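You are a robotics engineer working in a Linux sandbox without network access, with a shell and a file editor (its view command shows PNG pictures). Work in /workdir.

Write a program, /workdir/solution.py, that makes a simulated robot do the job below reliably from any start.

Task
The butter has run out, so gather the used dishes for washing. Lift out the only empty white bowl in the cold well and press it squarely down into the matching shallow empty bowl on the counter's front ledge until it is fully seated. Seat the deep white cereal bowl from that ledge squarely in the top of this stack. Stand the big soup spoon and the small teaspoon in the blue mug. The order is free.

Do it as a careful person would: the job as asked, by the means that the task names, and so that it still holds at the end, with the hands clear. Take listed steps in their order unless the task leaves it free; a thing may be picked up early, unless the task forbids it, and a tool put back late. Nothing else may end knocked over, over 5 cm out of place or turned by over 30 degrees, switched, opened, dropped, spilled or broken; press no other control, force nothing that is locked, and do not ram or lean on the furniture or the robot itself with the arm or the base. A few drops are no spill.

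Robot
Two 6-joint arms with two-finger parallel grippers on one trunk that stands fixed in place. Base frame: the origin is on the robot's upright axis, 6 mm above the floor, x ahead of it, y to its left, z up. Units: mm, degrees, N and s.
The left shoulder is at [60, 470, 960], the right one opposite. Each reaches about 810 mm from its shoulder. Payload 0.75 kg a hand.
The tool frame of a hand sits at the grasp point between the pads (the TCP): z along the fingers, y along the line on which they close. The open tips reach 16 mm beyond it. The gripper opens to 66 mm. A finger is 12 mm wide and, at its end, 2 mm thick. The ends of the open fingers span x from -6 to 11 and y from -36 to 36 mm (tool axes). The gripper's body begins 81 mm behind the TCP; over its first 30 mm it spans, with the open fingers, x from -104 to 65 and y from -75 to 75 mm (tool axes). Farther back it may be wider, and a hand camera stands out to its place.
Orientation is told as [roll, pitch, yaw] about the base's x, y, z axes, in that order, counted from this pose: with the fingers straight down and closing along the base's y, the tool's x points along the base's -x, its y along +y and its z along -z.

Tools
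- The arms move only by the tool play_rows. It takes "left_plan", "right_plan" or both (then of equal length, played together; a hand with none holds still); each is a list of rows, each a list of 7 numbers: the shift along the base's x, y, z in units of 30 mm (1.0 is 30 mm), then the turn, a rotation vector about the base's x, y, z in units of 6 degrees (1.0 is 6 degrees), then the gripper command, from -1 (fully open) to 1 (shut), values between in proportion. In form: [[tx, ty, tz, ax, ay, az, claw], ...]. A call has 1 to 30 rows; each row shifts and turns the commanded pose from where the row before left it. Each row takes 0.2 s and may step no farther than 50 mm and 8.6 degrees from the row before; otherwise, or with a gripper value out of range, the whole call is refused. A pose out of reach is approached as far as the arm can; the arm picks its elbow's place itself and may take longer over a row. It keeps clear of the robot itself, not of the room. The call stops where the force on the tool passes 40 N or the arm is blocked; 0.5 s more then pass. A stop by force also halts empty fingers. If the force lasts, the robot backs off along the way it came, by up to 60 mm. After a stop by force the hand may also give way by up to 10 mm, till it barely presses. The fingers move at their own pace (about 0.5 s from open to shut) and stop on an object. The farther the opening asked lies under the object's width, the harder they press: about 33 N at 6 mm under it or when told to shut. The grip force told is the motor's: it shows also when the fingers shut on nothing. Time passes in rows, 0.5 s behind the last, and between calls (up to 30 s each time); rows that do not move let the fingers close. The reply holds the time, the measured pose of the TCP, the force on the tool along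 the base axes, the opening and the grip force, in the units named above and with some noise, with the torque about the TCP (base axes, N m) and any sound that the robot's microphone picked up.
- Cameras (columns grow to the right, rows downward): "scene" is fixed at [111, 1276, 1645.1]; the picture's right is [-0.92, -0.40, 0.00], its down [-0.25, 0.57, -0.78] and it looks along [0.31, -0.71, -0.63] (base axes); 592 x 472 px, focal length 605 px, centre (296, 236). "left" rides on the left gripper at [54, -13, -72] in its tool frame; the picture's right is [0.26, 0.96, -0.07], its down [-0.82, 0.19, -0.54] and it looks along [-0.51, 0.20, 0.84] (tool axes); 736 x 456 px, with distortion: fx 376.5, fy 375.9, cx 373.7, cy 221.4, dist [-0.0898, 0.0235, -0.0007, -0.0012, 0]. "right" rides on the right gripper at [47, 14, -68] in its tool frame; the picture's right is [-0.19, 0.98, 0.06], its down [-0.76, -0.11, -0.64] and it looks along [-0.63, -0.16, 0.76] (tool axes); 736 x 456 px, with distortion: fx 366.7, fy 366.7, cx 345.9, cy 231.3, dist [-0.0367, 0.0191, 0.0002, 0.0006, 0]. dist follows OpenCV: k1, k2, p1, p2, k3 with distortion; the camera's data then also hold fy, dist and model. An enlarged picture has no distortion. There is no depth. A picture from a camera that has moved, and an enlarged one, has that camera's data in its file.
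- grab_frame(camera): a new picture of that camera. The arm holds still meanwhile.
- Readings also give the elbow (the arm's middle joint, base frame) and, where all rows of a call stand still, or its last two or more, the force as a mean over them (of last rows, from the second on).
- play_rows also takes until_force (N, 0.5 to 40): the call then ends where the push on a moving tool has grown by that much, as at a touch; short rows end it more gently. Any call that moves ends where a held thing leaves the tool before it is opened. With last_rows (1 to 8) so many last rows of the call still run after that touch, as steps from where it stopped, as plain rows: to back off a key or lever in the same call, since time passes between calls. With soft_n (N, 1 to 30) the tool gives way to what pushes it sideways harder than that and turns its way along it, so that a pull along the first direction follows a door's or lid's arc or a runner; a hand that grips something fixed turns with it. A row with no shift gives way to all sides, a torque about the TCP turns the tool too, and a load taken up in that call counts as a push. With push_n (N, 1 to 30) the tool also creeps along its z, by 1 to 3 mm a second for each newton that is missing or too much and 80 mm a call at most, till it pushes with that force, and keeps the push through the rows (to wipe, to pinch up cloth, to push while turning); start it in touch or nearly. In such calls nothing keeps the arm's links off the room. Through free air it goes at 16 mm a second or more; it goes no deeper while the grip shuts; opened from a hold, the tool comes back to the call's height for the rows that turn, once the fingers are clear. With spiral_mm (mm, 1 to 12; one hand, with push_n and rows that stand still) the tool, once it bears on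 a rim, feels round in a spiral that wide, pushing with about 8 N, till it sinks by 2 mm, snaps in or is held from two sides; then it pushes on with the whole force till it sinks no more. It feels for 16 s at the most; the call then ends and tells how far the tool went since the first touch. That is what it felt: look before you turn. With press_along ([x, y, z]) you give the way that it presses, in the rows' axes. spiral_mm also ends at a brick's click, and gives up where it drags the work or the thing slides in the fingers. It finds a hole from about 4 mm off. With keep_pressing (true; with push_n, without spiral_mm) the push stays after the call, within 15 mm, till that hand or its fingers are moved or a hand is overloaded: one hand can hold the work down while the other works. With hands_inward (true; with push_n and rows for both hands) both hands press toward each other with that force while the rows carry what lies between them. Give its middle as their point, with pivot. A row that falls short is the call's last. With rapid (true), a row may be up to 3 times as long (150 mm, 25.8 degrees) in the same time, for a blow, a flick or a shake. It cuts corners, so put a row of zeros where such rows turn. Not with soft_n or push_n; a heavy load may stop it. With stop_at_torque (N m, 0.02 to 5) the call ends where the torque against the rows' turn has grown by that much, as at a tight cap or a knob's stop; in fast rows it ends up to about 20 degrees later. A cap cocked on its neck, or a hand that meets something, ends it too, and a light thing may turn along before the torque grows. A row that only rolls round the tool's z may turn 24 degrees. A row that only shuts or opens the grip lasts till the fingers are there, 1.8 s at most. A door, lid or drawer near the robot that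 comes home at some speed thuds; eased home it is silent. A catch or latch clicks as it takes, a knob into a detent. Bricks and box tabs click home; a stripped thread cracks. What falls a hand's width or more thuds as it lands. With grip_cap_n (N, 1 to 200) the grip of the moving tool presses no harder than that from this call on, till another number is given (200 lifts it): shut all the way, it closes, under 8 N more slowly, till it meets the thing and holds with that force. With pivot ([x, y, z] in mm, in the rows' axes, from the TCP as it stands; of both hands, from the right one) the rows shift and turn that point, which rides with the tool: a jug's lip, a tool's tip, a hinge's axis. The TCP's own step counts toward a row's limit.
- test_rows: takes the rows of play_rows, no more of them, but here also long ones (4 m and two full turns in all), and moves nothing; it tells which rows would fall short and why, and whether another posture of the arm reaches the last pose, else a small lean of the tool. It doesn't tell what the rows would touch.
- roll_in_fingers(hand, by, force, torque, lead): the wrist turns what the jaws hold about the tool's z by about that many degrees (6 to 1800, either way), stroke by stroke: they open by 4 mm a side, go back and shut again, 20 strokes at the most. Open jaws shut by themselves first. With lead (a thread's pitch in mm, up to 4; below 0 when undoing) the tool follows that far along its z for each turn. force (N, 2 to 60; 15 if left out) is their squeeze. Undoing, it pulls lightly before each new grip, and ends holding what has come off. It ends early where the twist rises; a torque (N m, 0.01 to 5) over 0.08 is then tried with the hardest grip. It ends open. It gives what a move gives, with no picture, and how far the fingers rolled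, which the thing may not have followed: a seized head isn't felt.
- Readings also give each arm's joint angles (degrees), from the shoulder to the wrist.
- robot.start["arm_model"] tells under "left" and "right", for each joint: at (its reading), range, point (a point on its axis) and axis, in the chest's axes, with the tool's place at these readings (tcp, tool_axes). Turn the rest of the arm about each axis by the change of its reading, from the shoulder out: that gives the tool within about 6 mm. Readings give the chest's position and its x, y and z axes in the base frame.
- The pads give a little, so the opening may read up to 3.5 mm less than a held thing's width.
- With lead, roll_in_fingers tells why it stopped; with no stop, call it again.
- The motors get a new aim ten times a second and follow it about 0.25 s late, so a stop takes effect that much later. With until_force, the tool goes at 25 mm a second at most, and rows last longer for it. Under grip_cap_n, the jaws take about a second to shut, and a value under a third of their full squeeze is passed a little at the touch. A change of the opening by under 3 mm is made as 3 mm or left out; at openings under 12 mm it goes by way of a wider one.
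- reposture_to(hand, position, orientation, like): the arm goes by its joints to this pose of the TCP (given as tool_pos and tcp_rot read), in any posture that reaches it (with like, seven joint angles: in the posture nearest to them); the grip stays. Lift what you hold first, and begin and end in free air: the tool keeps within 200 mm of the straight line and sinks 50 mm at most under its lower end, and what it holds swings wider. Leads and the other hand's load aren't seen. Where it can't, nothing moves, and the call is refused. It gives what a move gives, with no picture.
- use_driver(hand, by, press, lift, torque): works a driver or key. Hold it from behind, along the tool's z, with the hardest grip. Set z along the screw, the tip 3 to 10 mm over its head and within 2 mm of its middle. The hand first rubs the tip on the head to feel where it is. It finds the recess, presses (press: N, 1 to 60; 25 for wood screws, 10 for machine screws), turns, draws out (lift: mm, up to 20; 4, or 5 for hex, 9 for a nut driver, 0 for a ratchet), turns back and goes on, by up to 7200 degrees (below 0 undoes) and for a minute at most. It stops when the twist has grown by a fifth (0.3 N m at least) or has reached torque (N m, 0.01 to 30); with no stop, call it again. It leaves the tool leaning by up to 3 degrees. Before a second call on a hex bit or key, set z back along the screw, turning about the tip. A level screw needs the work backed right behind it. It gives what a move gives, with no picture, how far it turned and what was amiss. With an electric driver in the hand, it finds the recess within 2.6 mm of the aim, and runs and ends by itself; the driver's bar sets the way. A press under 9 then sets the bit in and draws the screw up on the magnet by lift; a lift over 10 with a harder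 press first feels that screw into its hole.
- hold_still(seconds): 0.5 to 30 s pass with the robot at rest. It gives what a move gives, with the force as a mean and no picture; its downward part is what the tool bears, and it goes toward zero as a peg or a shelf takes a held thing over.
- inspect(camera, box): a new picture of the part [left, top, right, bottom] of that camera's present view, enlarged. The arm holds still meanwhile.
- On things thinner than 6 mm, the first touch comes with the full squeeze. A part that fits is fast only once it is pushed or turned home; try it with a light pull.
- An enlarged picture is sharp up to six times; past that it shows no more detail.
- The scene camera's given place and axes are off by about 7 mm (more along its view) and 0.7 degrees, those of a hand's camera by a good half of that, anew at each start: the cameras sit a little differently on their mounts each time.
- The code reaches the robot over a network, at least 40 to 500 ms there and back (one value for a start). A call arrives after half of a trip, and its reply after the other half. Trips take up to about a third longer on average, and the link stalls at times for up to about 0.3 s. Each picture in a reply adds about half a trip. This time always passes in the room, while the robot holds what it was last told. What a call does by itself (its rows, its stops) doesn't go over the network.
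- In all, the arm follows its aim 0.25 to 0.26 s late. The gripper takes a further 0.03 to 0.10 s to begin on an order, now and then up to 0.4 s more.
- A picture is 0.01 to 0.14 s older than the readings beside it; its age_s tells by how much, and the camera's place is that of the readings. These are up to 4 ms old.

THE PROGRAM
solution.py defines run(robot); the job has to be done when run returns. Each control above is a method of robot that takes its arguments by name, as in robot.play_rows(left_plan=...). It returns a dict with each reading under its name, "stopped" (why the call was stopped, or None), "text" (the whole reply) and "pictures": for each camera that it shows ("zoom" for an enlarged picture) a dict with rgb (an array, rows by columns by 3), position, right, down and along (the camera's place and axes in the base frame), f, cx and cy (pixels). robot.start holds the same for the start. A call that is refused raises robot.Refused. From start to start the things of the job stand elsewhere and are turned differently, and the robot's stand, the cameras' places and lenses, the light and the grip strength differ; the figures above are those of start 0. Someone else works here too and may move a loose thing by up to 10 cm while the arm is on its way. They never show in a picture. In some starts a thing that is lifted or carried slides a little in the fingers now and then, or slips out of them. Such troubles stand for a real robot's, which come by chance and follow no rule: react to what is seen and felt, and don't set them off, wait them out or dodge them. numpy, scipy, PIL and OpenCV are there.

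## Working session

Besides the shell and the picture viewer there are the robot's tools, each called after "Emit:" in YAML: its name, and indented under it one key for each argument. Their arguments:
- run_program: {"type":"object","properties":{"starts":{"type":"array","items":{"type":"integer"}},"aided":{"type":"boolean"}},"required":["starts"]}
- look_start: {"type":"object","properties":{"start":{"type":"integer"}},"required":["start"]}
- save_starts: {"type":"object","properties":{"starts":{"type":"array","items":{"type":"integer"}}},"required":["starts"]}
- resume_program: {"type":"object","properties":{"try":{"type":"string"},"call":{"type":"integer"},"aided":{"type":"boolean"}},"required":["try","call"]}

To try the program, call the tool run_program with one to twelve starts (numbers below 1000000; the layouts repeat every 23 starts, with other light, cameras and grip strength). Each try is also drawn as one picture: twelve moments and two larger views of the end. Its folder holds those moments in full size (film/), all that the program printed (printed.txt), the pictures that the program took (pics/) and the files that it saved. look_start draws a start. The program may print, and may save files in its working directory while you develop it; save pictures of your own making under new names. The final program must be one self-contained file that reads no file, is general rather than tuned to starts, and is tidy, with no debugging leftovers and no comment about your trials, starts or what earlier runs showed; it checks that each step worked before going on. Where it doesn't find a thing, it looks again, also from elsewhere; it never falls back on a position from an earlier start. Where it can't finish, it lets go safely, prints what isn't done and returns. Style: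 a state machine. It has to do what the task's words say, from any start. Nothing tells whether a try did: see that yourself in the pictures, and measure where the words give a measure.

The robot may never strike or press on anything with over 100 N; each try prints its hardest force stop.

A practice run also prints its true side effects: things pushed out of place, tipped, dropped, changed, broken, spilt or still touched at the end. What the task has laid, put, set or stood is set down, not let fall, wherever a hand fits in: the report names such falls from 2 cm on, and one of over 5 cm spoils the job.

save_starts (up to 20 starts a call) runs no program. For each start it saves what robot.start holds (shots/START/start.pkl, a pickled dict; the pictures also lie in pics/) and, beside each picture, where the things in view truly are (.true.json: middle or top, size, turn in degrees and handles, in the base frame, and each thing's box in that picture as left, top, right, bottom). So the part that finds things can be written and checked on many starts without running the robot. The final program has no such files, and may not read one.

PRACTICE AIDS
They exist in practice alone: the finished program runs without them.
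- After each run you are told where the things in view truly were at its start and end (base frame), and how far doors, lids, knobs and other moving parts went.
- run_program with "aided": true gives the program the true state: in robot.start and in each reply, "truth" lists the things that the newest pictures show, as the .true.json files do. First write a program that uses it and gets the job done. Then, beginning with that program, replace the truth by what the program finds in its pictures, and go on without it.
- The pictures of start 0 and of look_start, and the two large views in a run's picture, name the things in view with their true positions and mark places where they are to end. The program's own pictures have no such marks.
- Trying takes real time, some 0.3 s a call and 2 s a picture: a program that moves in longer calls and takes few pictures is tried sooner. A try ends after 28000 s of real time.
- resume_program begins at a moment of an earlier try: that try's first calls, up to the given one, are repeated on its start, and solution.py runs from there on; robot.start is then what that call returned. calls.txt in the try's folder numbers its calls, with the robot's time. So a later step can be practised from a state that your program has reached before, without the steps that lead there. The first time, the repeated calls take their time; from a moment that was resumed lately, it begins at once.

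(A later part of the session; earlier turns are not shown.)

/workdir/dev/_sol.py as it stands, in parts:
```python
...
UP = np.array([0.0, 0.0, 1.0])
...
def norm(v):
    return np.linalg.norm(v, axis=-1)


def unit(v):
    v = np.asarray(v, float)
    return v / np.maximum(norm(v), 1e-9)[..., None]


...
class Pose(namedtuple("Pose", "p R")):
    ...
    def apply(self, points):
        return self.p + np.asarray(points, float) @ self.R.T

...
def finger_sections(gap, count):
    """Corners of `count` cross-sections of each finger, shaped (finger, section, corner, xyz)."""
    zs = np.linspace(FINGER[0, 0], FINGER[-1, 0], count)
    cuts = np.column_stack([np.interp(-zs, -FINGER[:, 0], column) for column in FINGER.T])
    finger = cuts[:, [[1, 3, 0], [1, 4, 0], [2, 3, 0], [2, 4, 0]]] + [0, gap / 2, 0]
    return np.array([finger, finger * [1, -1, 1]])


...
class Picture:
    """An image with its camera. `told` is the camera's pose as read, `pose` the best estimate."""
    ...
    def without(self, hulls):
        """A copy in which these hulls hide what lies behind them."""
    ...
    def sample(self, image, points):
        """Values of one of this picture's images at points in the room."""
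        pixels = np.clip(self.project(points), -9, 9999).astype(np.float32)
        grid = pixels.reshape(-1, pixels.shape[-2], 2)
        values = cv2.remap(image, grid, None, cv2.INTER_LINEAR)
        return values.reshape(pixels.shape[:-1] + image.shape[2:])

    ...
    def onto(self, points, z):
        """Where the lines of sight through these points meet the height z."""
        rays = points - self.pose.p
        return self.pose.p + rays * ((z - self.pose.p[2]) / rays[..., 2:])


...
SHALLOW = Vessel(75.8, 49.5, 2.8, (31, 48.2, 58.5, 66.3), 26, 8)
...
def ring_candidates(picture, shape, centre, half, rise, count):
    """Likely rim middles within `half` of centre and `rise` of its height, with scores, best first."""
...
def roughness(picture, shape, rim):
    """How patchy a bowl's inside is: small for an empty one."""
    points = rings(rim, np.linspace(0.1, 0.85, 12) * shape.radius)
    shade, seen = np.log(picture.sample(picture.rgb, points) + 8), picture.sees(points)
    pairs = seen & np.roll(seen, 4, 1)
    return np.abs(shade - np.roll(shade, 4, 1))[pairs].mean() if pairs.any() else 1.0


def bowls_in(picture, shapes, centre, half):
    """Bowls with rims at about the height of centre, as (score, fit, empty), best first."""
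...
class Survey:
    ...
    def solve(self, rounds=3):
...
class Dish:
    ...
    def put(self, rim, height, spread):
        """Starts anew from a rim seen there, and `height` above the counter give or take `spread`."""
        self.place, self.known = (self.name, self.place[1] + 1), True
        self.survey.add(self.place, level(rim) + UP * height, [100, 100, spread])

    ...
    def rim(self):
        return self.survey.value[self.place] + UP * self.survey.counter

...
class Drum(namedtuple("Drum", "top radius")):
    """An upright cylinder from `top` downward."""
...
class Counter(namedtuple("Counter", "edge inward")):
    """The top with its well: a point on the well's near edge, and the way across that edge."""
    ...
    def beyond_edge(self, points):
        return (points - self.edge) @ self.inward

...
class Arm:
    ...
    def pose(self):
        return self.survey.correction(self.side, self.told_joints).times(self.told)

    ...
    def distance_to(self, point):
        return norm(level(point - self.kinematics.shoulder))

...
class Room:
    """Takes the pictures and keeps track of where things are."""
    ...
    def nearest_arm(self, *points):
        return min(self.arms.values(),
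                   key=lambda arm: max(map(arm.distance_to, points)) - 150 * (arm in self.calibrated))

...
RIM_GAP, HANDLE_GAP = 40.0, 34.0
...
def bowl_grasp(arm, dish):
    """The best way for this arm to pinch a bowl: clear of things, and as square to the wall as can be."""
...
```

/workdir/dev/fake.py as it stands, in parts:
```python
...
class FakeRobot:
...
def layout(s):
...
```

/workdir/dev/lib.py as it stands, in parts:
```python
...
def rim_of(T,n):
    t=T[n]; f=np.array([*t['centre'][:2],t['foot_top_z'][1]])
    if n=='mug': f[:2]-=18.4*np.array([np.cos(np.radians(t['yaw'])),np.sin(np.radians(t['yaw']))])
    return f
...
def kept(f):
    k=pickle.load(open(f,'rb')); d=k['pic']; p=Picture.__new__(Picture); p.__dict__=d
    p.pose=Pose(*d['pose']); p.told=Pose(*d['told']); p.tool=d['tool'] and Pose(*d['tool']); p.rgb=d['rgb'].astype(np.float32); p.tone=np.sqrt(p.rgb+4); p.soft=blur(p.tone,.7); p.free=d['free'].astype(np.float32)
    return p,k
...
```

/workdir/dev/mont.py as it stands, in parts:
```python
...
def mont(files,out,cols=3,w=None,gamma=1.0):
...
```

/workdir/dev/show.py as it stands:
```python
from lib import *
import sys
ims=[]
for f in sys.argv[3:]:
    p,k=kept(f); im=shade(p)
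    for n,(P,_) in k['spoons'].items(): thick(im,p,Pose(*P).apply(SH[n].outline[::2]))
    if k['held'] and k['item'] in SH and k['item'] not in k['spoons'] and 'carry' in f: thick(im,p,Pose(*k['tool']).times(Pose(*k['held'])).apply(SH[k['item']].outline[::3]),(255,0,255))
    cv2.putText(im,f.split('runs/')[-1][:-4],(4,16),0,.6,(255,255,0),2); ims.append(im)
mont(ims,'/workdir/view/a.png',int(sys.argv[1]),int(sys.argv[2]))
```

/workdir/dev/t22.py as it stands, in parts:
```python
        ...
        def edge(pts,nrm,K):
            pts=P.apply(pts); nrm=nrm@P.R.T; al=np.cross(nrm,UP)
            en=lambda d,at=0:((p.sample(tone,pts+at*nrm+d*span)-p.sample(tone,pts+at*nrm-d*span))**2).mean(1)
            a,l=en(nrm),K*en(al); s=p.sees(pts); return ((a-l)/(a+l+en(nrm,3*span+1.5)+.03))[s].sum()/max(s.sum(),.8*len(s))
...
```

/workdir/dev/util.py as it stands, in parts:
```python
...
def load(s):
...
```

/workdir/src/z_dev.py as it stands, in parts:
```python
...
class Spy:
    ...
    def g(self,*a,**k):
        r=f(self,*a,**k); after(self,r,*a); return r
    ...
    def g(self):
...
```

```bash
cd /workdir && ls runs/ && ls runs/011_start19 runs/011_start5 | head -120 && cat dev/util.py dev/fake.py && python -c "
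import json,glob
print(glob.glob('shots/19/pics/*'))
for t in json.load(open(glob.glob('shots/19/pics/*scene*.true.json')[0])): print(t)
" | cut -c1-260
```

```text
003_start4
004_start1
004_start16
004_start4
005_start1
005_start19
005_start5
005_start9
006_start1
006_start5
007_start13
007_start5
008_start5
009_start1
009_start16
009_start5
010_start19
010_start20
010_start6
011_start19
011_start20
011_start5
011_start6
runs/011_start19:
calls.txt
film
film.png
k001_look_round_s.pkl
k002_look_round_s.pkl
k003_look_round_s.pkl
k004_look_round_s.pkl
k005_look_round_s.pkl
k007_look_round_l.pkl
k009_look_round_l.pkl
k011_look_round_l.pkl
k014_look_round_l.pkl
k016_look_round_l.pkl
k018_look_round_l.pkl
k020_find_bowl_l.pkl
k021_find_bowl_s.pkl
k023_find_bowl_l.pkl
k024_find_bowl_s.pkl
k026_find_bowl_l.pkl
k027_find_bowl_s.pkl
k029_find_bowl_l.pkl
k030_find_bowl_s.pkl
k032_find_bowl_l.pkl
k033_find_bowl_s.pkl
k035_find_bowl_l.pkl
k036_find_bowl_s.pkl
k038_find_bowl_l.pkl
k039_find_bowl_s.pkl
k041_find_bowl_l.pkl
k042_find_bowl_s.pkl
k044_find_bowl_l.pkl
k045_find_bowl_s.pkl
k047_find_bowl_l.pkl
k048_find_bowl_s.pkl
k050_find_bowl_l.pkl
k051_find_bowl_s.pkl
k053_find_bowl_l.pkl
k054_find_bowl_s.pkl
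k056_find_bowl_l.pkl
k057_find_bowl_s.pkl
k059_find_bowl_l.pkl
k060_find_bowl_s.pkl
k062_find_bowl_l.pkl
k063_find_bowl_s.pkl
k065_find_bowl_l.pkl
k066_find_bowl_s.pkl
k068_find_bowl_l.pkl
k069_find_bowl_s.pkl
k071_find_bowl_l.pkl
k072_find_bowl_s.pkl
k073_find_spoon_s.pkl
k074_find_spoon_s.pkl
k076_find_spoon_l.pkl
k078_find_spoon_l.pkl
k080_find_spoon_l.pkl
k084_take_spoon_l.pkl
k094_carry_spoon_s.pkl
k106_check_spoon_l.pkl
k107_check_spoon_s.pkl
k109_check_spoon_l.pkl
k110_check_spoon_s.pkl
k112_find_spoon_l.pkl
k116_take_spoon_l.pkl
k126_carry_spoon_s.pkl
k138_check_spoon_l.pkl
k139_check_spoon_s.pkl
k141_check_spoon_l.pkl
k142_check_spoon_s.pkl
log.txt
pics
printed.txt
solution.py

runs/011_start5:
calls.txt
film
film.png
k001_look_round_s.pkl
k002_look_round_s.pkl
k003_look_round_s.pkl
k004_look_round_s.pkl
k005_look_round_s.pkl
k008_look_round_l.pkl
k010_look_round_l.pkl
k012_look_round_l.pkl
k014_look_round_l.pkl
k016_look_round_l.pkl
k018_look_round_l.pkl
k020_find_bowl_l.pkl
k025_take_bowl_l.pkl
k026_take_bowl_s.pkl
k040_carry_bowl_s.pkl
k050_square_bowl_s.pkl
k057_press_bowl_s.pkl
k059_find_bowl_l.pkl
k064_take_bowl_l.pkl
k065_take_bowl_s.pkl
k068_find_bowl_l.pkl
k073_take_bowl_l.pkl
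k082_carry_bowl_s.pkl
k092_square_bowl_s.pkl
k094_square_bowl_l.pkl
k101_press_bowl_s.pkl
k103_press_bowl_l.pkl
k104_find_spoon_s.pkl
k105_find_spoon_s.pkl
k108_find_spoon_r.pkl
k110_find_spoon_r.pkl
k112_find_spoon_r.pkl
k114_find_spoon_r.pkl
k116_find_spoon_r.pkl
k118_find_spoon_r.pkl
k120_find_spoon_r.pkl
k122_find_spoon_r.pkl
k124_find_spoon_r.pkl
k128_take_spoon_r.pkl
k150_find_spoon_s.pkl
k151_find_spoon_s.pkl
k153_find_spoon_r.pkl
import json,pickle,os
import numpy as np
def load(s):
    st=pickle.load(open(f'/workdir/shots/{s}/start.pkl','rb'))
    T={}
    for c in ['scene','left','right']:
        for t in json.load(open(f'/workdir/shots/{s}/pics/000_{c}.true.json'))['things']:
            if 'centre' in t:
                if t['name']=='mug' and 'mug' in T:
                    T.setdefault('mugs',[T['mug']]).append(t)
                T.setdefault(t['name'],t)
    if 'mugs' in T:
        T['mug']=min(T.pop('mugs'),key=lambda m:np.linalg.norm(np.array(m['centre'])-T['spare bowl']['centre']))
    return st,T
def starts(): return sorted(int(x) for x in os.listdir('/workdir/shots'))
from lib import *
import json
def counter_dir(s):
    for k in (s,s+23,s-23):
        if k in starts():
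            st,T=load(k)
            for t in T.values():
                if 'switch' in t['name']: return np.cross(unit(t['axis']),UP)
                if 'thermostat' in t['name']: return unit(t['axis'])
                if 'drawer' in t['name']: return -unit(t['axis'])
    return heading(load(s)[1]['butter bowl']['yaw']+90)
class FakeRobot:
    def __init__(s,st): s.start=st
def layout(s):
    T={}
    for k in (s+23,s):
        if k in starts(): st,t=load(k); dz=t['butter bowl']['centre'][2]; T.update(t)
    u=counter_dir(s); v=np.cross(UP,u); zc=T['mug']['foot_top_z'][0]; b=rim_of(T,'butter bowl')
    sw=np.array(T['fridge switch']['centre']) if 'fridge switch' in T else b-378*u-250*v
    edge=level(b)-u*((b-sw)@u-284.6)+UP*zc; cc=edge+95*u-v*((b-sw)@v-85); cc[2]=b[2]
    return st,T,Counter(edge,u),cc
['shots/19/pics/000_scene.png', 'shots/19/pics/000_left.json', 'shots/19/pics/000_left.png', 'shots/19/pics/000_scene.json', 'shots/19/pics/000_scene.true.json', 'shots/19/pics/000_right.true.json', 'shots/19/pics/000_right.png', 'shots/19/pics/000_left.true.j
time_s
things
```

```bash
cd /workdir/dev && python show.py 2 760 ../runs/011_start19/k020* ../runs/011_start19/k021* ../runs/011_start5/k020* ../runs/011_start5/k026* ../runs/011_start5/k025* ../runs/011_start19/k023* && python -c "
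import json
for t in json.load(open('../shots/19/pics/000_scene.true.json'))['things']: print(t)
" | cut -c1-220
```

```text
{'name': 'butter bowl', 'centre': [690.0, 643.0, 797.0], 'size': [147.0, 145.0, 50.0], 'yaw': -87.0, 'tilt': 0, 'foot_top_z': [772.0, 822.0], 'box': [219, 385, 302, 462]}
{'name': 'spare bowl', 'top': [518.0, 607.0, 912.0], 'size': [59.0, 59.0], 'yaw': -78.0}
{'name': 'cereal bowl', 'centre': [508.0, 803.0, 940.0], 'size': [150.0, 148.0, 68.0], 'yaw': -88.0, 'tilt': 0, 'foot_top_z': [906.0, 974.0], 'box': [357, 324, 449, 405]}
{'name': 'butter bowl', 'top': [690.0, 643.0, 778.0], 'size': [59.0, 59.0], 'yaw': -87.0}
{'name': 'soup spoon', 'centre': [341.0, 442.0, 916.0], 'size': [177.0, 45.0, 18.0], 'yaw': -92.0, 'tilt': 0, 'foot_top_z': [906.0, 925.0], 'handles': [[341.0, 467.0, 915.0]], 'box': [283, 226, 339, 267]}
{'name': 'teaspoon', 'centre': [452.0, 169.0, 913.0], 'size': [140.0, 29.0, 14.0], 'yaw': -78.0, 'tilt': 0, 'foot_top_z': [906.0, 921.0], 'handles': [[447.0, 188.0, 913.0]], 'box': [181, 209, 225, 230]}
{'name': 'mug', 'centre': [503.0, 425.0, 954.0], 'size': [116.0, 78.0, 95.0], 'yaw': 172.0, 'tilt': 0, 'foot_top_z': [906.0, 1001.0], 'handles': [[450.0, 432.0, 962.0]], 'box': [225, 237, 276, 294]}
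{'name': 'tumbler', 'centre': [506.0, -586.0, 949.0], 'size': [77.0, 75.0, 86.0], 'yaw': -93.0, 'tilt': 0, 'foot_top_z': [906.0, 992.0], 'box': [33, 108, 65, 141]}
{'name': 'fridge switch', 'centre': [311.0, 415.0, 799.0], 'moves': 'turns', 'axis': [0.05, 1.0, 0.0], 'pivot': [314.0, 415.0, 798.0], 'now': 10.0, 'shut_open': [-10.0, 10.0]}
{'name': 'fridge thermostat', 'centre': [299.0, 330.0, 796.0], 'handles': [[296.0, 331.0, 796.0]], 'moves': 'turns', 'axis': [1.0, -0.05, 0.0], 'pivot': [312.0, 330.0, 796.0], 'now': -25.0, 'shut_open': [-75.0, 75.0]}
{'name': 'spare bowl', 'centre': [518.0, 607.0, 931.0], 'size': [147.0, 145.0, 50.0], 'yaw': -78.0, 'tilt': 0, 'foot_top_z': [906.0, 956.0], 'box': [272, 283, 351, 343]}
{'name': 'tumbler', 'centre': [501.0, -696.0, 949.0], 'size': [77.0, 75.0, 86.0], 'yaw': -93.0, 'tilt': 0, 'foot_top_z': [906.0, 992.0], 'box': [22, 99, 48, 131]}
{'name': 'mug', 'centre': [604.0, -431.0, 954.0], 'size': [116.0, 78.0, 95.0], 'yaw': -113.0, 'tilt': 0, 'foot_top_z': [906.0, 1001.0], 'handles': [[584.0, -480.0, 962.0]], 'box': [19, 131, 57, 171]}
{'name': 'lid', 'centre': [459.0, -876.0, 1111.0], 'handles': [[471.0, -870.0, 1134.0]], 'moves': 'turns', 'axis': [0.46, -0.89, 0.0], 'pivot': [418.0, -897.0, 1110.0], 'now': -0.0, 'shut_open': [0.0, 82.0], 'box': [0, 4
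{'name': 'foil lid', 'centre': [642.0, 458.0, 834.0], 'corners': [[671.0, 460.0, 832.0], [635.0, 484.0, 826.0], [613.0, 455.0, 836.0], [650.0, 429.0, 843.0]], 'top_z': 843.0, 'own_corners': [[613.0, 455.0, 836.0], [650.0
{'name': 'orange juice paddle', 'centre': [693.0, -666.0, 1081.0], 'handles': [[691.0, -666.0, 1063.0]], 'moves': 'turns', 'axis': [-0.05, -1.0, 0.0], 'pivot': [696.0, -666.0, 1123.0], 'now': -0.0, 'shut_open': [0.0, 22.
```

View /workdir/view/a.png

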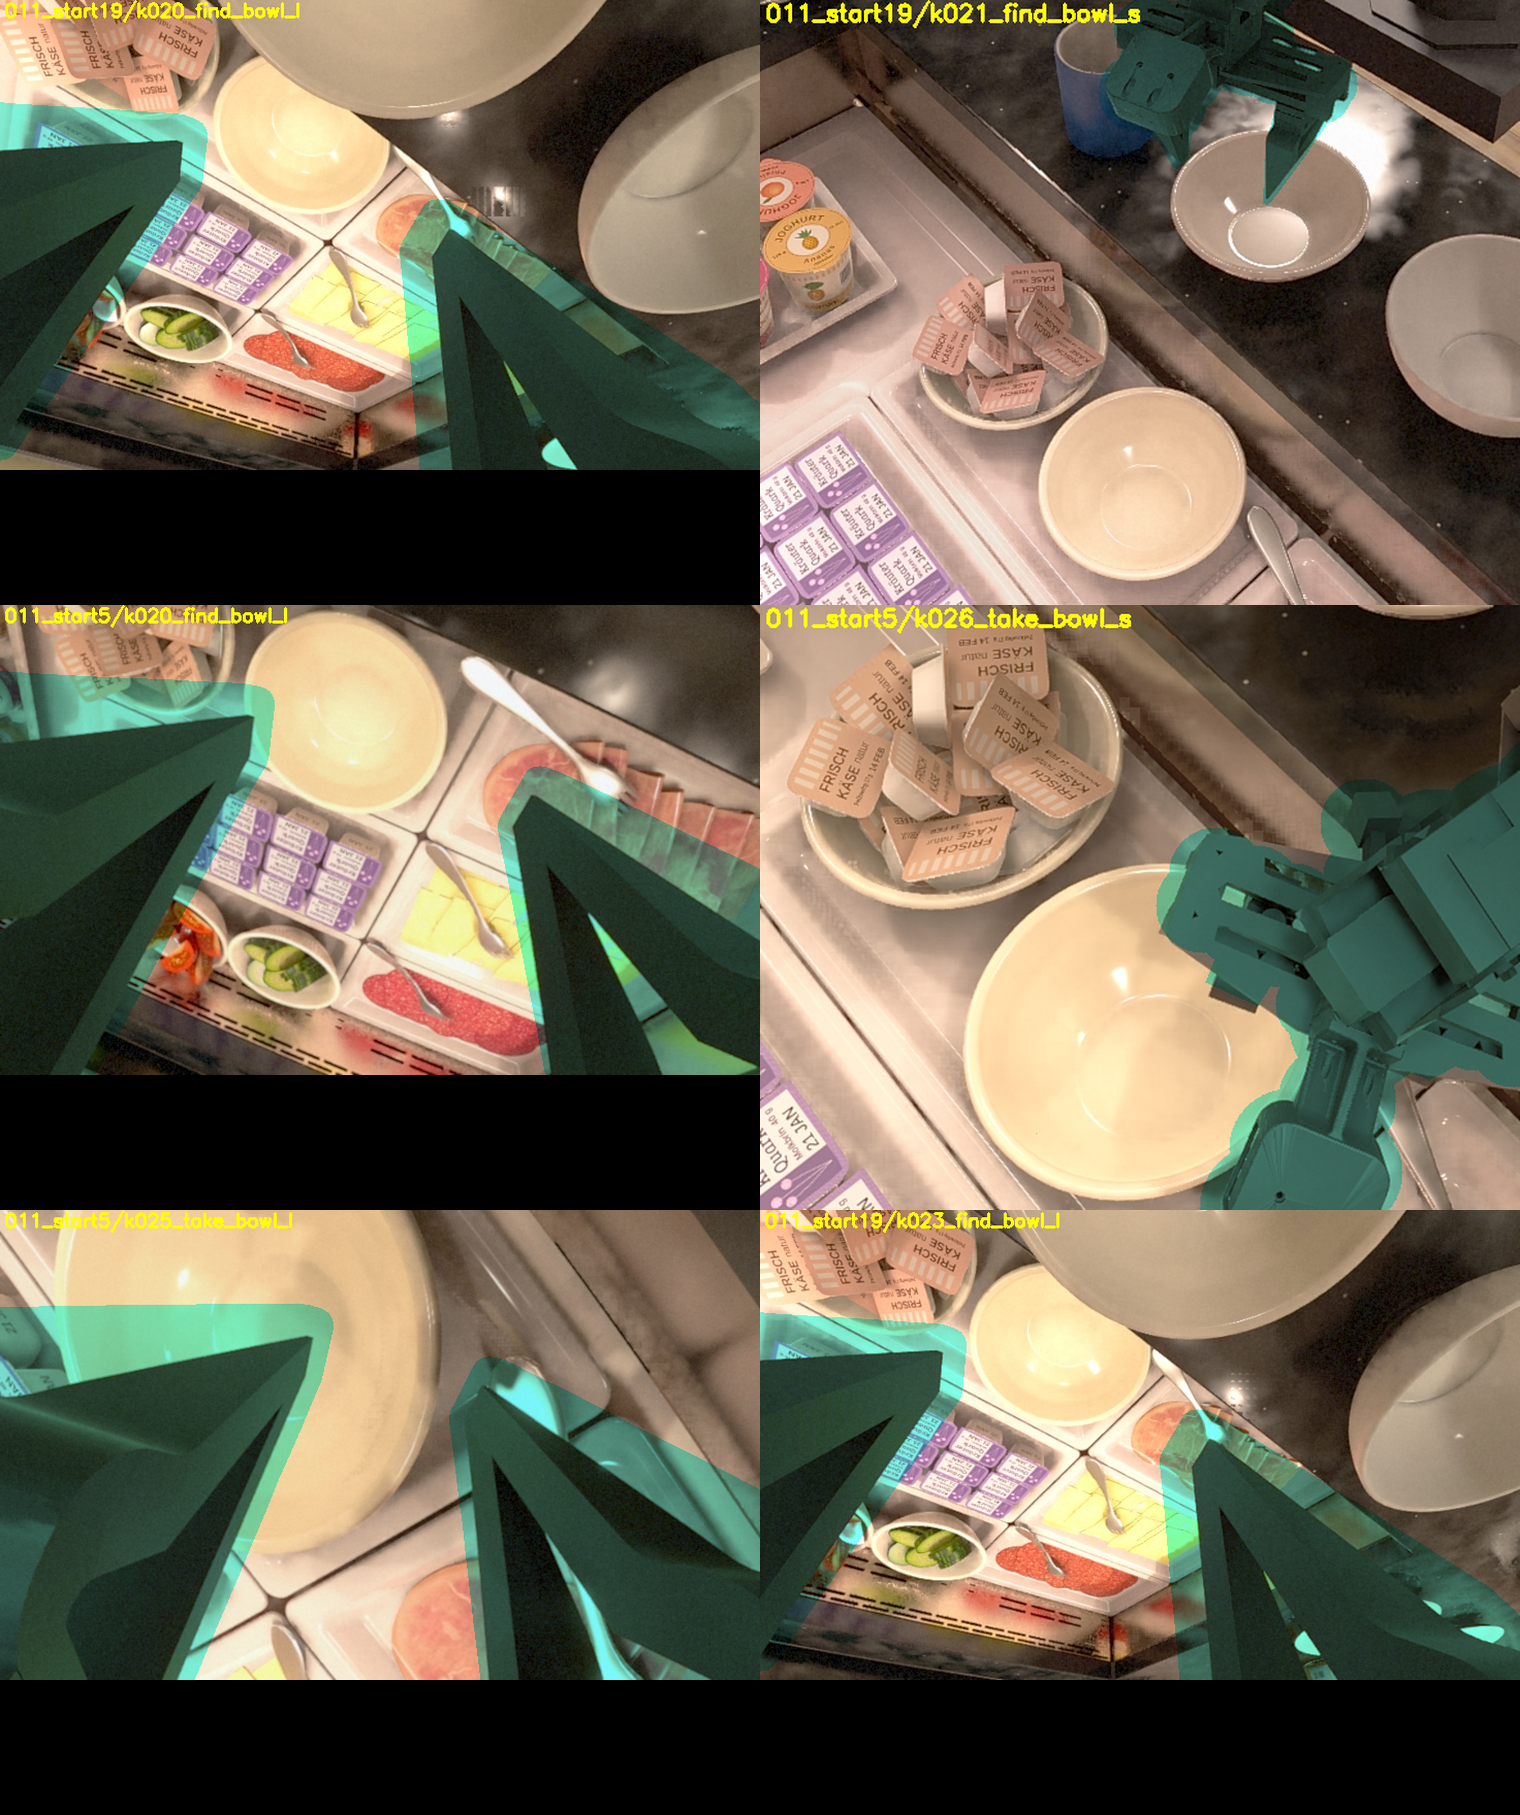

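```bash
cd /workdir/dev && cat > t30.py <<'E'
from fake import *
def ray(p,u):
    K=np.array([[p.focal[0],0,p.middle[0]],[0,p.focal[1],p.middle[1]],[0,0,1]])
    x=cv2.undistortPoints(np.array([[u]],float),K,p.dist)[0,0]; return p.pose.p,unit(p.pose.R@[*x,1])
def tri(*rs):
    A=sum(np.eye(3)-np.outer(d,d) for o,d in rs); b=sum((np.eye(3)-np.outer(d,d))@o for o,d in rs); x=np.linalg.solve(A,b)
    return x,[norm(np.cross(x-o,d)) for o,d in rs]
h,k=kept('../runs/011_start19/k020_find_bowl_l.pkl'); s,_=kept('../runs/011_start19/k021_find_bowl_s.pkl')
print(s.size)
x,e=tri(ray(h,np.array([394,147])*736/760),ray(s,np.array([1253-760,507])*s.size[0]/760))
C=Counter(*k['counter']); d=x-k['rims']['butter bowl']; print(d@C.inward,d@C.along,d[2],e)
for f in ['../runs/011_start19/k021_find_bowl_s.pkl']+sorted(glob.glob('../runs/011_start20/k02*find_bowl_s.pkl'))[:1]:
    p,k=kept(f); C=Counter(*k['counter']); rim=k['rims']['butter bowl']
    q=p.without([rim+SHALLOW.skin])
    for sc,o in ring_candidates(q,SHALLOW,rim,230,2,5):
        print(f[-30:],round(sc,2),(o-rim)@C.inward,(o-rim)@C.along,round(roughness(q,SHALLOW,o),3))
for n in range(23):
    st,T,C,cc=layout(n); p=Picture(st['pictures']['scene'],'scene'); rim=rim_of(T,'butter bowl')
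    f=[f for sc,f,e in bowls_in(p,[SHALLOW],rim,40) if e]
    if not f: print(n,'no butter'); continue
    r=p.onto(f[0].pose.p,rim[2]); q=p.without([r+SHALLOW.skin])
    print(n,'exp',np.round([(cc-rim)@C.inward,(cc-rim)@C.along]),[(round(float(sc),2),int((o-r)@C.inward),int((o-r)@C.along),round(float(roughness(q,SHALLOW,o)),2)) for sc,o in ring_candidates(q,SHALLOW,r,230,2,3)])
E
OMP_NUM_THREADS=1 python t30.py
```

```text
[592 472]
-46.610037900675984 66.53623182064973 -11.475899779110136 [np.float64(1.1056855818002105), np.float64(1.1056855818002196)]
1_start19/k021_find_bowl_s.pkl 0.43 3.9044018778225786 -158.32547782946077 0.251
1_start19/k021_find_bowl_s.pkl 0.2 9.863995755289528 5.512030173041411 1.0
1_start19/k021_find_bowl_s.pkl 0.18 -162.00016461148834 2.6715952923704047 0.157
1_start19/k021_find_bowl_s.pkl 0.15 173.75778362055866 -111.73567203051415 0.227
1_start19/k021_find_bowl_s.pkl 0.15 173.77654357481427 -148.83170813921043 0.202
1_start20/k022_find_bowl_s.pkl 0.46 -8.655297649901819 -163.1964779799514 0.298
1_start20/k022_find_bowl_s.pkl 0.19 15.66867152385533 29.24697813806395 0.14
1_start20/k022_find_bowl_s.pkl 0.18 -216.9373966476104 -32.98556975861677 0.218
1_start20/k022_find_bowl_s.pkl 0.17 -12.889355892360783 31.352711281164606 0.339
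1_start20/k022_find_bowl_s.pkl 0.16 165.1005825124603 -120.27083931630618 0.281
0 exp [  -1. -167.] [(0.32, -12, -160, 0.25), (0.25, -203, 76, 0.06), (0.19, 13, 45, 0.13)]
1 exp [  13. -171.] [(0.32, -225, 82, 0.05), (0.31, 5, -162, 0.27), (0.3, -222, 109, 0.05)]
2 exp [   7. -165.] [(0.51, -3, -164, 0.23), (0.28, 77, 140, 0.11), (0.26, 55, 168, 0.13)]
3 exp [   2. -165.] [(0.47, -14, -162, 0.2), (0.22, -217, 39, 0.11), (0.19, 22, 17, 0.14)]
4 exp [  -1. -164.] [(0.44, -10, -164, 0.29), (0.19, 33, 25, 0.18), (0.17, 194, -131, 0.3)]
5 exp [  -7. -166.] [(0.44, -14, -161, 0.21), (0.21, 169, -163, 0.13), (0.16, 180, -112, 0.16)]
6 exp [   2. -165.] [(0.35, -12, -164, 0.24), (0.3, -185, 51, 0.03), (0.3, -181, 81, 0.04)]
7 exp [   6. -170.] [(0.44, 0, -166, 0.2), (0.31, -221, -117, 0.06), (0.28, 47, 205, 0.12)]
8 exp [  10. -169.] [(0.49, 1, -170, 0.3), (0.26, 73, 147, 0.14), (0.21, -184, 155, 0.25)]
9 exp [   0. -166.] [(0.4, -9, -166, 0.21), (0.29, -198, -66, 0.02), (0.28, -194, -92, 0.02)]
10 exp [   8. -166.] [(0.33, -2, -167, 0.23), (0.29, 200, 31, 0.29), (0.26, 200, -150, 0.23)]
11 exp [   2. -165.] [(0.48, 17, -167, 0.24), (0.18, 211, -116, 0.23), (0.17, -193, -70, 0.2)]
12 exp [   2. -165.] [(0.45, 3, -170, 0.23), (0.19, 18, 15, 0.16), (0.17, 210, -128, 0.22)]
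13 exp [  -5. -164.] [(0.42, -13, -160, 0.23), (0.26, 33, 205, 0.13), (0.24, 184, -160, 0.26)]
14 exp [   2. -165.] [(0.4, 3, -172, 0.29), (0.25, -180, -93, 0.04), (0.22, -166, 72, 0.19)]
15 exp [  -1. -173.] [(0.36, -16, -171, 0.27), (0.3, -183, -2, 0.07), (0.28, -174, -214, 0.04)]
16 exp [   1. -173.] [(0.46, -9, -170, 0.15), (0.3, 185, -1, 0.1), (0.28, 184, -179, 0.14)]
17 exp [   2. -165.] [(0.44, -11, -167, 0.23), (0.24, 7, 158, 0.14), (0.22, 42, 192, 0.13)]
18 exp [   2. -165.] [(0.43, 11, -165, 0.26), (0.26, 193, 41, 0.33), (0.25, 28, 215, 0.16)]
19 exp [  12. -162.] [(0.4, 6, -156, 0.22), (0.23, 190, -159, 0.17), (0.16, -158, 2, 0.16)]
20 exp [   2. -165.] [(0.45, 0, -163, 0.26), (0.21, 184, -158, 0.19), (0.2, 12, 31, 0.13)]
21 exp [  -9. -161.] [(0.35, -20, -160, 0.17), (0.31, 176, -187, 0.17), (0.25, 173, -143, 0.16)]
22 exp [   6. -169.] [(0.42, -1, -167, 0.22), (0.24, -3, -195, 0.24), (0.21, -215, -83, 0.15)]
```

```bash
cd /workdir/dev && cat > t31.py <<'E'
from fake import *
from multiprocessing import Pool
def one(n):
    st,T,C,cc=layout(n); p=Picture(st['pictures']['scene'],'scene'); rim=rim_of(T,'butter bowl')
    f=[f for sc,f,e in bowls_in(p,[SHALLOW],rim,40) if e]
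    r=p.onto(f[0].pose.p,rim[2]); q=p.without([r+SHALLOW.skin])
    o=[o for sc,o in ring_candidates(q,SHALLOW,r,230,2,3) if C.beyond_edge(o)>40][0]-r+rim
    room=Room(FakeRobot(st)); room.counter=C; room.survey.value['counter'][0]=C.edge[2]
    for d,nm in ((room.base,'spare bowl'),(room.cereal,'cereal bowl'),(room.butter,'butter bowl'),(room.mug,'mug')):
        x=rim_of(T,nm); d.put(x,x[2]-C.edge[2],1)
    room.others['food']=Drum(rim-UP*10,1000); room.others['h']=Drum(o+UP*35,76)
    arm=room.nearest_arm(rim,room.base.rim); g=bowl_grasp(arm,room.butter)
    t=np.arange(-150,150,1.0); G=r-UP*12-t[:,None,None]*C.inward-t[None,:,None]*C.along
    im=(255*(p.sample(p.rgb,G)/255)**.8).astype(np.uint8)
    F=g.pose.apply(finger_sections(RIM_GAP,25)).reshape(-1,3)-rim
    for x in F[F[:,2]<0]: cv2.circle(im,(int(150-x@C.along),int(150-x@C.inward)),1,(255,0,0) if x[2]<-10 else (0,0,255),-1)
    d=g.pose.p-rim
    cv2.putText(im,f'{n} {arm.side[0]} cl{g.clearance:.0f} az{np.degrees(np.arctan2(d@C.along,d@C.inward)):.0f} d{arm.distance_to(rim):.0f}',(3,14),0,.5,(0,255,0),2)
    return im
with Pool(2) as P: ims=P.map(one,range(23))
mont(ims,'/workdir/view/a.png',6,300)
E
OMP_NUM_THREADS=1 python t31.py
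```

```text
(no output)
```

View /workdir/view/a.png

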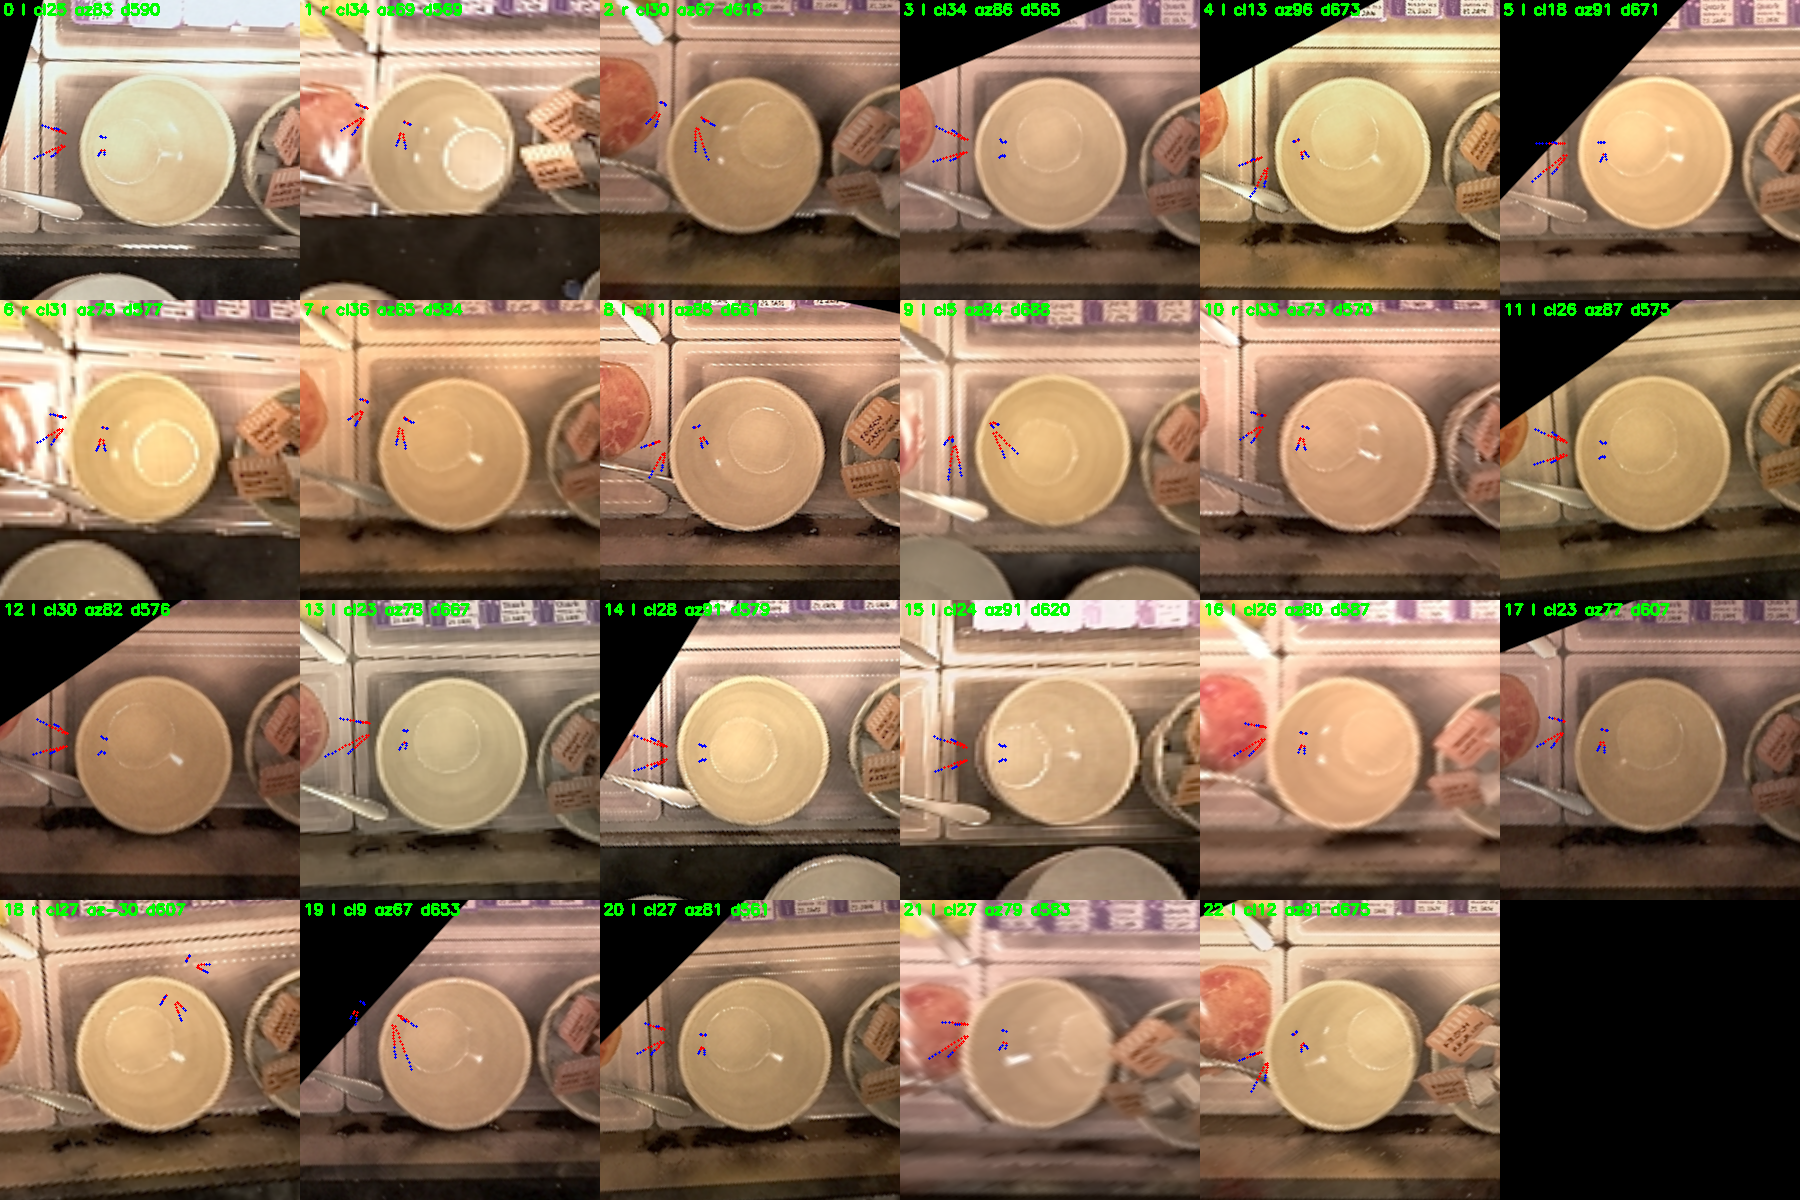

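```bash
cd /workdir && grep -h -B1 -A1 "force" runs/011_start5/log.txt | cut -c1-250; grep -c "force" runs/*/log.txt; sed -n '/STATE take_spoon teaspoon/,/STATE find_spoon/p' runs/011_start5/log.txt | head -40 | cut -c1-200 | grep -v sight
```

```text
     play 34 l 6  at [660.9 356.4 919.6] err [-0.9 -1.5 -5.7] [0.1 1.1 0. ] F [  1.1  -1.1 -11.2] gap 3.5 
     play 35 l 7  at [662.7 358.4 945.8] err [  0.9   0.5 -49.5] [0.8 4.3 0.2] F [8.6 0.3 3.6] gap 3.5 stopped in row 4 (left hand): the force on the tool passed its limit at 40 N (the readings are from after the stop); the commanded pose is now the 
STATE carry_bowl butter bowl call 35 t 62.5 cpu 6
     play 36 l 13  at [653.7 347.5 936.1] err [217.7  82.1 -94. ] [  3.1  -1.8 -22.1] F [-29.8   2.1  -5.7] gap 3.5 stopped in row 3 (left hand): the force on the tool passed its limit at 40 N (the readings are from after the stop); the commanded pos
     play 37 l 12  at [644.8 341.5 926.3] err [ 208.8   76.  -103.8] [  3.2   0.3 -20.3] F [-27.7   2.5  -5.7] gap 3.5 stopped in row 3 (left hand): the force on the tool passed its limit at 40 N (the readings are from after the stop); the commanded 
     play 38 l 14  at [ 438.4  264.6 1027. ] err [ 2.5 -0.8 -3. ] [ 0.4  0.3 -0.2] F [ 8.8 -3.3  2.6] gap 3.5 
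--
  handle True teaspoon err [ 0.8 -0.7  4.1] yaw 0.1
     play 129 r 1  at [424.9 -38.4 938.2] err [-0.1 -0.3  0. ] [-0.5  0.2 -0.1] F [-11.2 -14.   -4.4] gap 33.9 stopped in row 1 (right hand): the force on the tool passed its limit at 40 N (the readings are from after the stop); the commanded pose is
     play 130 r 1  at [424.2 -38.5 928.1] err [-0.8 -0.4  2.9] [ 0.3 -0.4  0.3] F [22.7 29.   4. ] gap 33.9 
--
STATE carry_spoon teaspoon call 136 t 261.8 cpu 42
     play 137 r 11  at [ 527.5   -7.  1064.5] err [-54.2 -13.6 -64.8] [ 17.8  28.1 -19.2] F [ -9.2 -13.8  -6.3] gap 6.3 stopped in row 16 (right hand): the force on the tool passed its limit at 40 N (the readings are from after the stop); the command
     play 138 r 5  at [ 530.1   -6.8 1060.3] err [-51.6 -13.3 -69. ] [ 16.5  26.9 -18.2] F [-18.7 -28.8 -10.6] gap 6.3 stopped in row 3 (right hand): the force on the tool passed its limit at 40 N (the readings are from after the stop); the commanded
     play 139 r 6  at [ 548.    -0.9 1097.3] err [-33.7  -7.4 -32. ] [ 12.6  18.  -12.6] F [ 7.6 10.2  4.6] gap 6.3 stopped in row 6 (right hand): the force on the tool passed its limit at 40 N (the readings are from after the stop); the commanded po
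SETBACK Setback('the right arm is stopped on its way')
runs/005_start1/log.txt:0
runs/005_start19/log.txt:0
runs/005_start5/log.txt:0
runs/005_start9/log.txt:0
runs/006_start1/log.txt:0
runs/006_start5/log.txt:1
runs/009_start1/log.txt:2
runs/009_start16/log.txt:3
runs/009_start5/log.txt:0
runs/010_start19/log.txt:0
runs/010_start20/log.txt:1
runs/010_start6/log.txt:0
runs/011_start19/log.txt:0
runs/011_start20/log.txt:0
runs/011_start5/log.txt:7
runs/011_start6/log.txt:0
STATE take_spoon teaspoon call 124 t 240.7 cpu 41
     play 125 r 18  at [ 423.   -39.6 1026.9] err [-1.6 -1.2  3.7] [ 0.  -0.2 -0.2] F [-20.1 -23.4 -13. ] gap 33.9 
     play 126 r 2  at [424.1 -39.2 989. ] err [-0.5 -0.8  0.8] [-0.2  0.  -0.2] F [5.2 6.9 7.2] gap 33.9 
     play 127 r 2  at [425.  -38.1 952.1] err [ 0.5  0.3 -6.1] [-0.2 -0.   0.5] F [-5.9 -6.7 -1.2] gap 33.9 
  handle True teaspoon err [ 0.8 -0.7  4.1] yaw 0.1
     play 129 r 1  at [424.9 -38.4 938.2] err [-0.1 -0.3  0. ] [-0.5  0.2 -0.1] F [-11.2 -14.   -4.4] gap 33.9 stopped in row 1 (right hand): the force on the tool passed its limit at 40 N (the readin
     play 130 r 1  at [424.2 -38.5 928.1] err [-0.8 -0.4  2.9] [ 0.3 -0.4  0.3] F [22.7 29.   4. ] gap 33.9 
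     play 131 r 1  at [424.7 -37.9 925.9] err [-0.3  0.2  6.7] [ 0.7 -0.5 -0. ] F [-3.4 -3.3  3.4] gap 33.9 
     play 132 r 1  at [425.3 -38.3 918.1] err [ 0.4 -0.2 -1.1] [ 0.   0.  -0.1] F [-21.4 -25.   -6.3] gap 33.9 
     play 133 r 0 {'push_n': 3, 'press_along': [0, 0, -1]} at [427.2 -36.6 909.4] err   F [ 9.  11.3 12.4] gap 32.9 
     play 134 r 0  at [428.  -36.1 909.7] err   F [1.5 2.8 7. ] gap 6.3 
     play 135 r 2  at [424.3 -40.3 916.9] err [ -3.6  -4.2 -12.8] [-1.   0.9  0. ] F [-16.9 -18.2  -6.9] gap 6.3 
     play 136 r 4  at [429.8 -35.1 959.6] err [1.8 1.1 4.9] [ 0.3 -0.3 -0.2] F [6.7 8.7 4.6] gap 6.3 
STATE carry_spoon teaspoon call 136 t 261.8 cpu 42
     play 137 r 11  at [ 527.5   -7.  1064.5] err [-54.2 -13.6 -64.8] [ 17.8  28.1 -19.2] F [ -9.2 -13.8  -6.3] gap 6.3 stopped in row 16 (right hand): the force on the tool passed its limit at 40 N (
     play 138 r 5  at [ 530.1   -6.8 1060.3] err [-51.6 -13.3 -69. ] [ 16.5  26.9 -18.2] F [-18.7 -28.8 -10.6] gap 6.3 stopped in row 3 (right hand): the force on the tool passed its limit at 40 N (th
     play 139 r 6  at [ 548.    -0.9 1097.3] err [-33.7  -7.4 -32. ] [ 12.6  18.  -12.6] F [ 7.6 10.2  4.6] gap 6.3 stopped in row 6 (right hand): the force on the tool passed its limit at 40 N (the r
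SETBACK Setback('the right arm is stopped on its way')
STATE recover teaspoon call 139 t 269.2 cpu 42
     play 140 r 9  at [421.7 -39.9 957.9] err [-2.9 -1.5 -0.4] [-1.   0.4 -0.6] F [ 3.2  3.2 -1. ] gap 6.3 
     play 141 r 1  at [424.1 -37.5 944.3] err [-0.4  0.9  6.1] [ 0.2 -0.5 -0.1] F [23.7 28.9  5.5] gap 6.3 
     play 142 r 1  at [424.4 -39.5 922.9] err [-0.2 -1.1 -2.3] [0.3 0.1 0.4] F [19.6 22.9  0.5] gap 6.3 
     play 143 r 1  at [425.5 -38.9 925.3] err [ 0.9 -0.5  6.1] [ 0.3 -0.4 -0.2] F [-17.7 -20.   -4.6] gap 6.3 
     play 144 r 1  at [424.9 -38.3 918.4] err [ 0.3  0.1 -0.8] [-0.2 -0.  -0.2] F [-20.8 -25.4  -5.8] gap 6.3 
     play 145 r 0 {'push_n': 3, 'press_along': [0, 0, -1]} at [425.9 -37.  909.6] err   F [-5.5 -7.   7. ] gap 6.3 
     play 146 r 0  at [426.4 -36.8 909.8] err   F [-0.9 -2.8  4.8] gap 22.4 
     play 147 r 7  at [425.1 -38.5 947.9] err [-1.3 -0.9 -1.9] [-0.6  0.5  0.1] F [-22.8 -26.8  -7.8] gap 22.4 
     play 148 r 5  at [424.8 -37.6 995.4] err [-0.3  0.9 -2.5] [-0.2  0.3  0.2] F [-5.6 -6.9 -8.9] gap 22.4 
     play 149 r 5  at [ 424.8  -37.4 1040.2] err [-0.   0.3 -5.2] [-0.3  0.5  0. ] F [ -1.3  -0.5 -10.3] gap 22.4 
STATE find_spoon teaspoon call 149 t 287.2 cpu 42
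STATE take_spoon teaspoon call 157 t 313.2 cpu 58
     play 158 r 18  at [ 424.5  -37.5 1027.2] err [-1.2 -0.   4. ] [-0.2  0.  -0.2] F [-22.3 -25.6 -12.9] gap 33.9 
     play 159 r 2  at [425.6 -37.2 989.7] err [-0.2  0.2  1.5] [ 0.2 -0.2 -0.1] F [-19.7 -21.   -8.3] gap 33.9 
     play 160 r 2  at [426.2 -36.8 951.9] err [ 0.5  0.6 -6.4] [-0.5  0.4  0.3] F [10.4 13.8  6.5] gap 33.9 
  handle True teaspoon err [ 0.7 -0.9  4.2] yaw -0.7
     play 162 r 1  at [426.3 -36.6 939. ] err [0.1 0.4 0.7] [-0.   0.1  0.2] F [24.7 29.8  6.4] gap 33.9 
     play 163 r 1  at [425.5 -37.6 920.3] err [-0.7 -0.6 -4.9] [-0.6  0.5  0.1] F [17.  21.3  5.8] gap 33.9 
     play 164 r 1  at [426.1 -36.9 912.9] err [-0.1  0.2 -6.3] [-0.4  0.4 -0.2] F [22.6 25.6  2.7] gap 33.9 
     play 165 r 0 {'push_n': 3, 'press_along': [0, 0, -1]} at [426.9 -36.7 909.7] err   F [20.7 23.9 10.8] gap 34.3 
     play 166 r 0  at [426.  -36.8 909.6] err   F [18.4 22.3 10.8] gap 6.6 
```

```bash
cd /workdir && sed -n 34,38p runs/011_start5/calls.txt | cut -c1-400; grep -h "force" runs/011_start5/log.txt | cut -c120-600; grep GRASP runs/011_*/log.txt | cut -c1-220
```

```text
34 61.0 s play_rows
35 62.5 s play_rows
36 63.8 s play_rows
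37 65.1 s play_rows
38 69.0 s play_rows
 (left hand): the force on the tool passed its limit at 40 N (the readings are from after the stop); the commanded pose is now the measured one
pped in row 3 (left hand): the force on the tool passed its limit at 40 N (the readings are from after the stop); the commanded pose is now the measured one
stopped in row 3 (left hand): the force on the tool passed its limit at 40 N (the readings are from after the stop); the commanded pose is now the measured one
in row 1 (right hand): the force on the tool passed its limit at 40 N (the readings are from after the stop); the commanded pose is now the measured one
 stopped in row 16 (right hand): the force on the tool passed its limit at 40 N (the readings are from after the stop); the commanded pose is now the measured one
stopped in row 3 (right hand): the force on the tool passed its limit at 40 N (the readings are from after the stop); the commanded pose is now the measured one
pped in row 6 (right hand): the force on the tool passed its limit at 40 N (the readings are from after the stop); the commanded pose is now the measured one
runs/011_start19/log.txt:  GRASP left 66 clear 52 [446.4 200.9 923.6] fingers [ 0.5  0.  -0.9] q [ -27.3   15.2  101.1  -25.3   49.6 -110.3] turns [0. 0.] relay None
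runs/011_start19/log.txt:  GRASP left 65 clear 52 [344.  481.2 923.7] fingers [ 0.5  0.  -0.9] q [ 18.8  -1.5 123.9 -23.7  71.7 -53.9] turns [ 0. -0.] relay None
runs/011_start20/log.txt:  GRASP left 50 clear 26 [328.9 207.7 931.6] fingers [ 0.2  0.  -1. ] q [-39.7   4.3 111.1  -8.4  56.4  59.2] turns [0. 0.] relay None
runs/011_start20/log.txt:  GRASP left 64 clear 40 [296.6 314.1 930.1] fingers [ 0.5  0.  -0.9] q [-49.5   0.6 120.5  25.3  73.2  49. ] turns [0. 0.] relay None
runs/011_start5/log.txt:  GRASP left 9 clear 6 [662.  358.6 806.1] fingers [ 0.1 -0.5 -0.9] q [ -2.3  64.3  35.9 -28.5  77.7 -30.2] turns [3.7 0.1] relay None
runs/011_start5/log.txt:  GRASP left 33 clear 43 [552.  416.7 962. ] fingers [-0.3  0.  -1. ] q [ -5.5  45.9  39.3  -3.4 113.4  86.1] turns [0. 0.] relay None
runs/011_start5/log.txt:  GRASP left 33 clear 43 [559.2 523.7 961.5] fingers [-0.2 -0.3 -1. ] q [ 11.4  40.5  49.4 -15.2 102.7  41.9] turns [0. 0.] relay None
runs/011_start5/log.txt:  GRASP right 50 clear 36 [424.6 -38.4 913.2] fingers [ 0.  0. -1.] q [ 49.6  47.9  43.1   1.3  88.2 104.1] turns [-0.  0.] relay None
runs/011_start5/log.txt:  GRASP right 50 clear 35 [425.7 -37.4 913.3] fingers [ 0.  0. -1.] q [ 49.6  48.3  42.3   1.3  88.5 103.9] turns [-0. -0.] relay None
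runs/011_start5/log.txt:  GRASP right 52 clear 79 [ 448.7 -168.8  913.5] fingers [ 0.  0. -1.] q [ 38.2  30.1  74.9  -0.4  75.  136. ] turns [ 0. -0.] relay None
runs/011_start6/log.txt:  GRASP right 24 clear 33 [ 663.4 -316.4  805.8] fingers [ 0.1 -0.5 -0.8] q [ 20.6  60.9  42.5 -19.2  67.   50.5] turns [19.  -8.3] relay None
runs/011_start6/log.txt:  GRASP right 33 clear 45 [ 456.5 -142.3  962.3] fingers [-0.  -0.3 -1. ] q [ 45.3  46.5  39.4 -14.  106.8  44.3] turns [0. 0.] relay None
runs/011_start6/log.txt:  GRASP right 64 clear 44 [ 346.6 -811.1  914.3] fingers [ 0.5  0.  -0.9] q [-59.9  14.4 105.9  31.2  50.  -76.1] turns [-0. -0.] relay None
runs/011_start6/log.txt:  GRASP right 64 clear 39 [ 291.1 -499.2  912.5] fingers [ 0.5  0.  -0.9] q [-28.9 -10.4 137.7  28.5  65.5  59.6] turns [0. 0.] relay None
```

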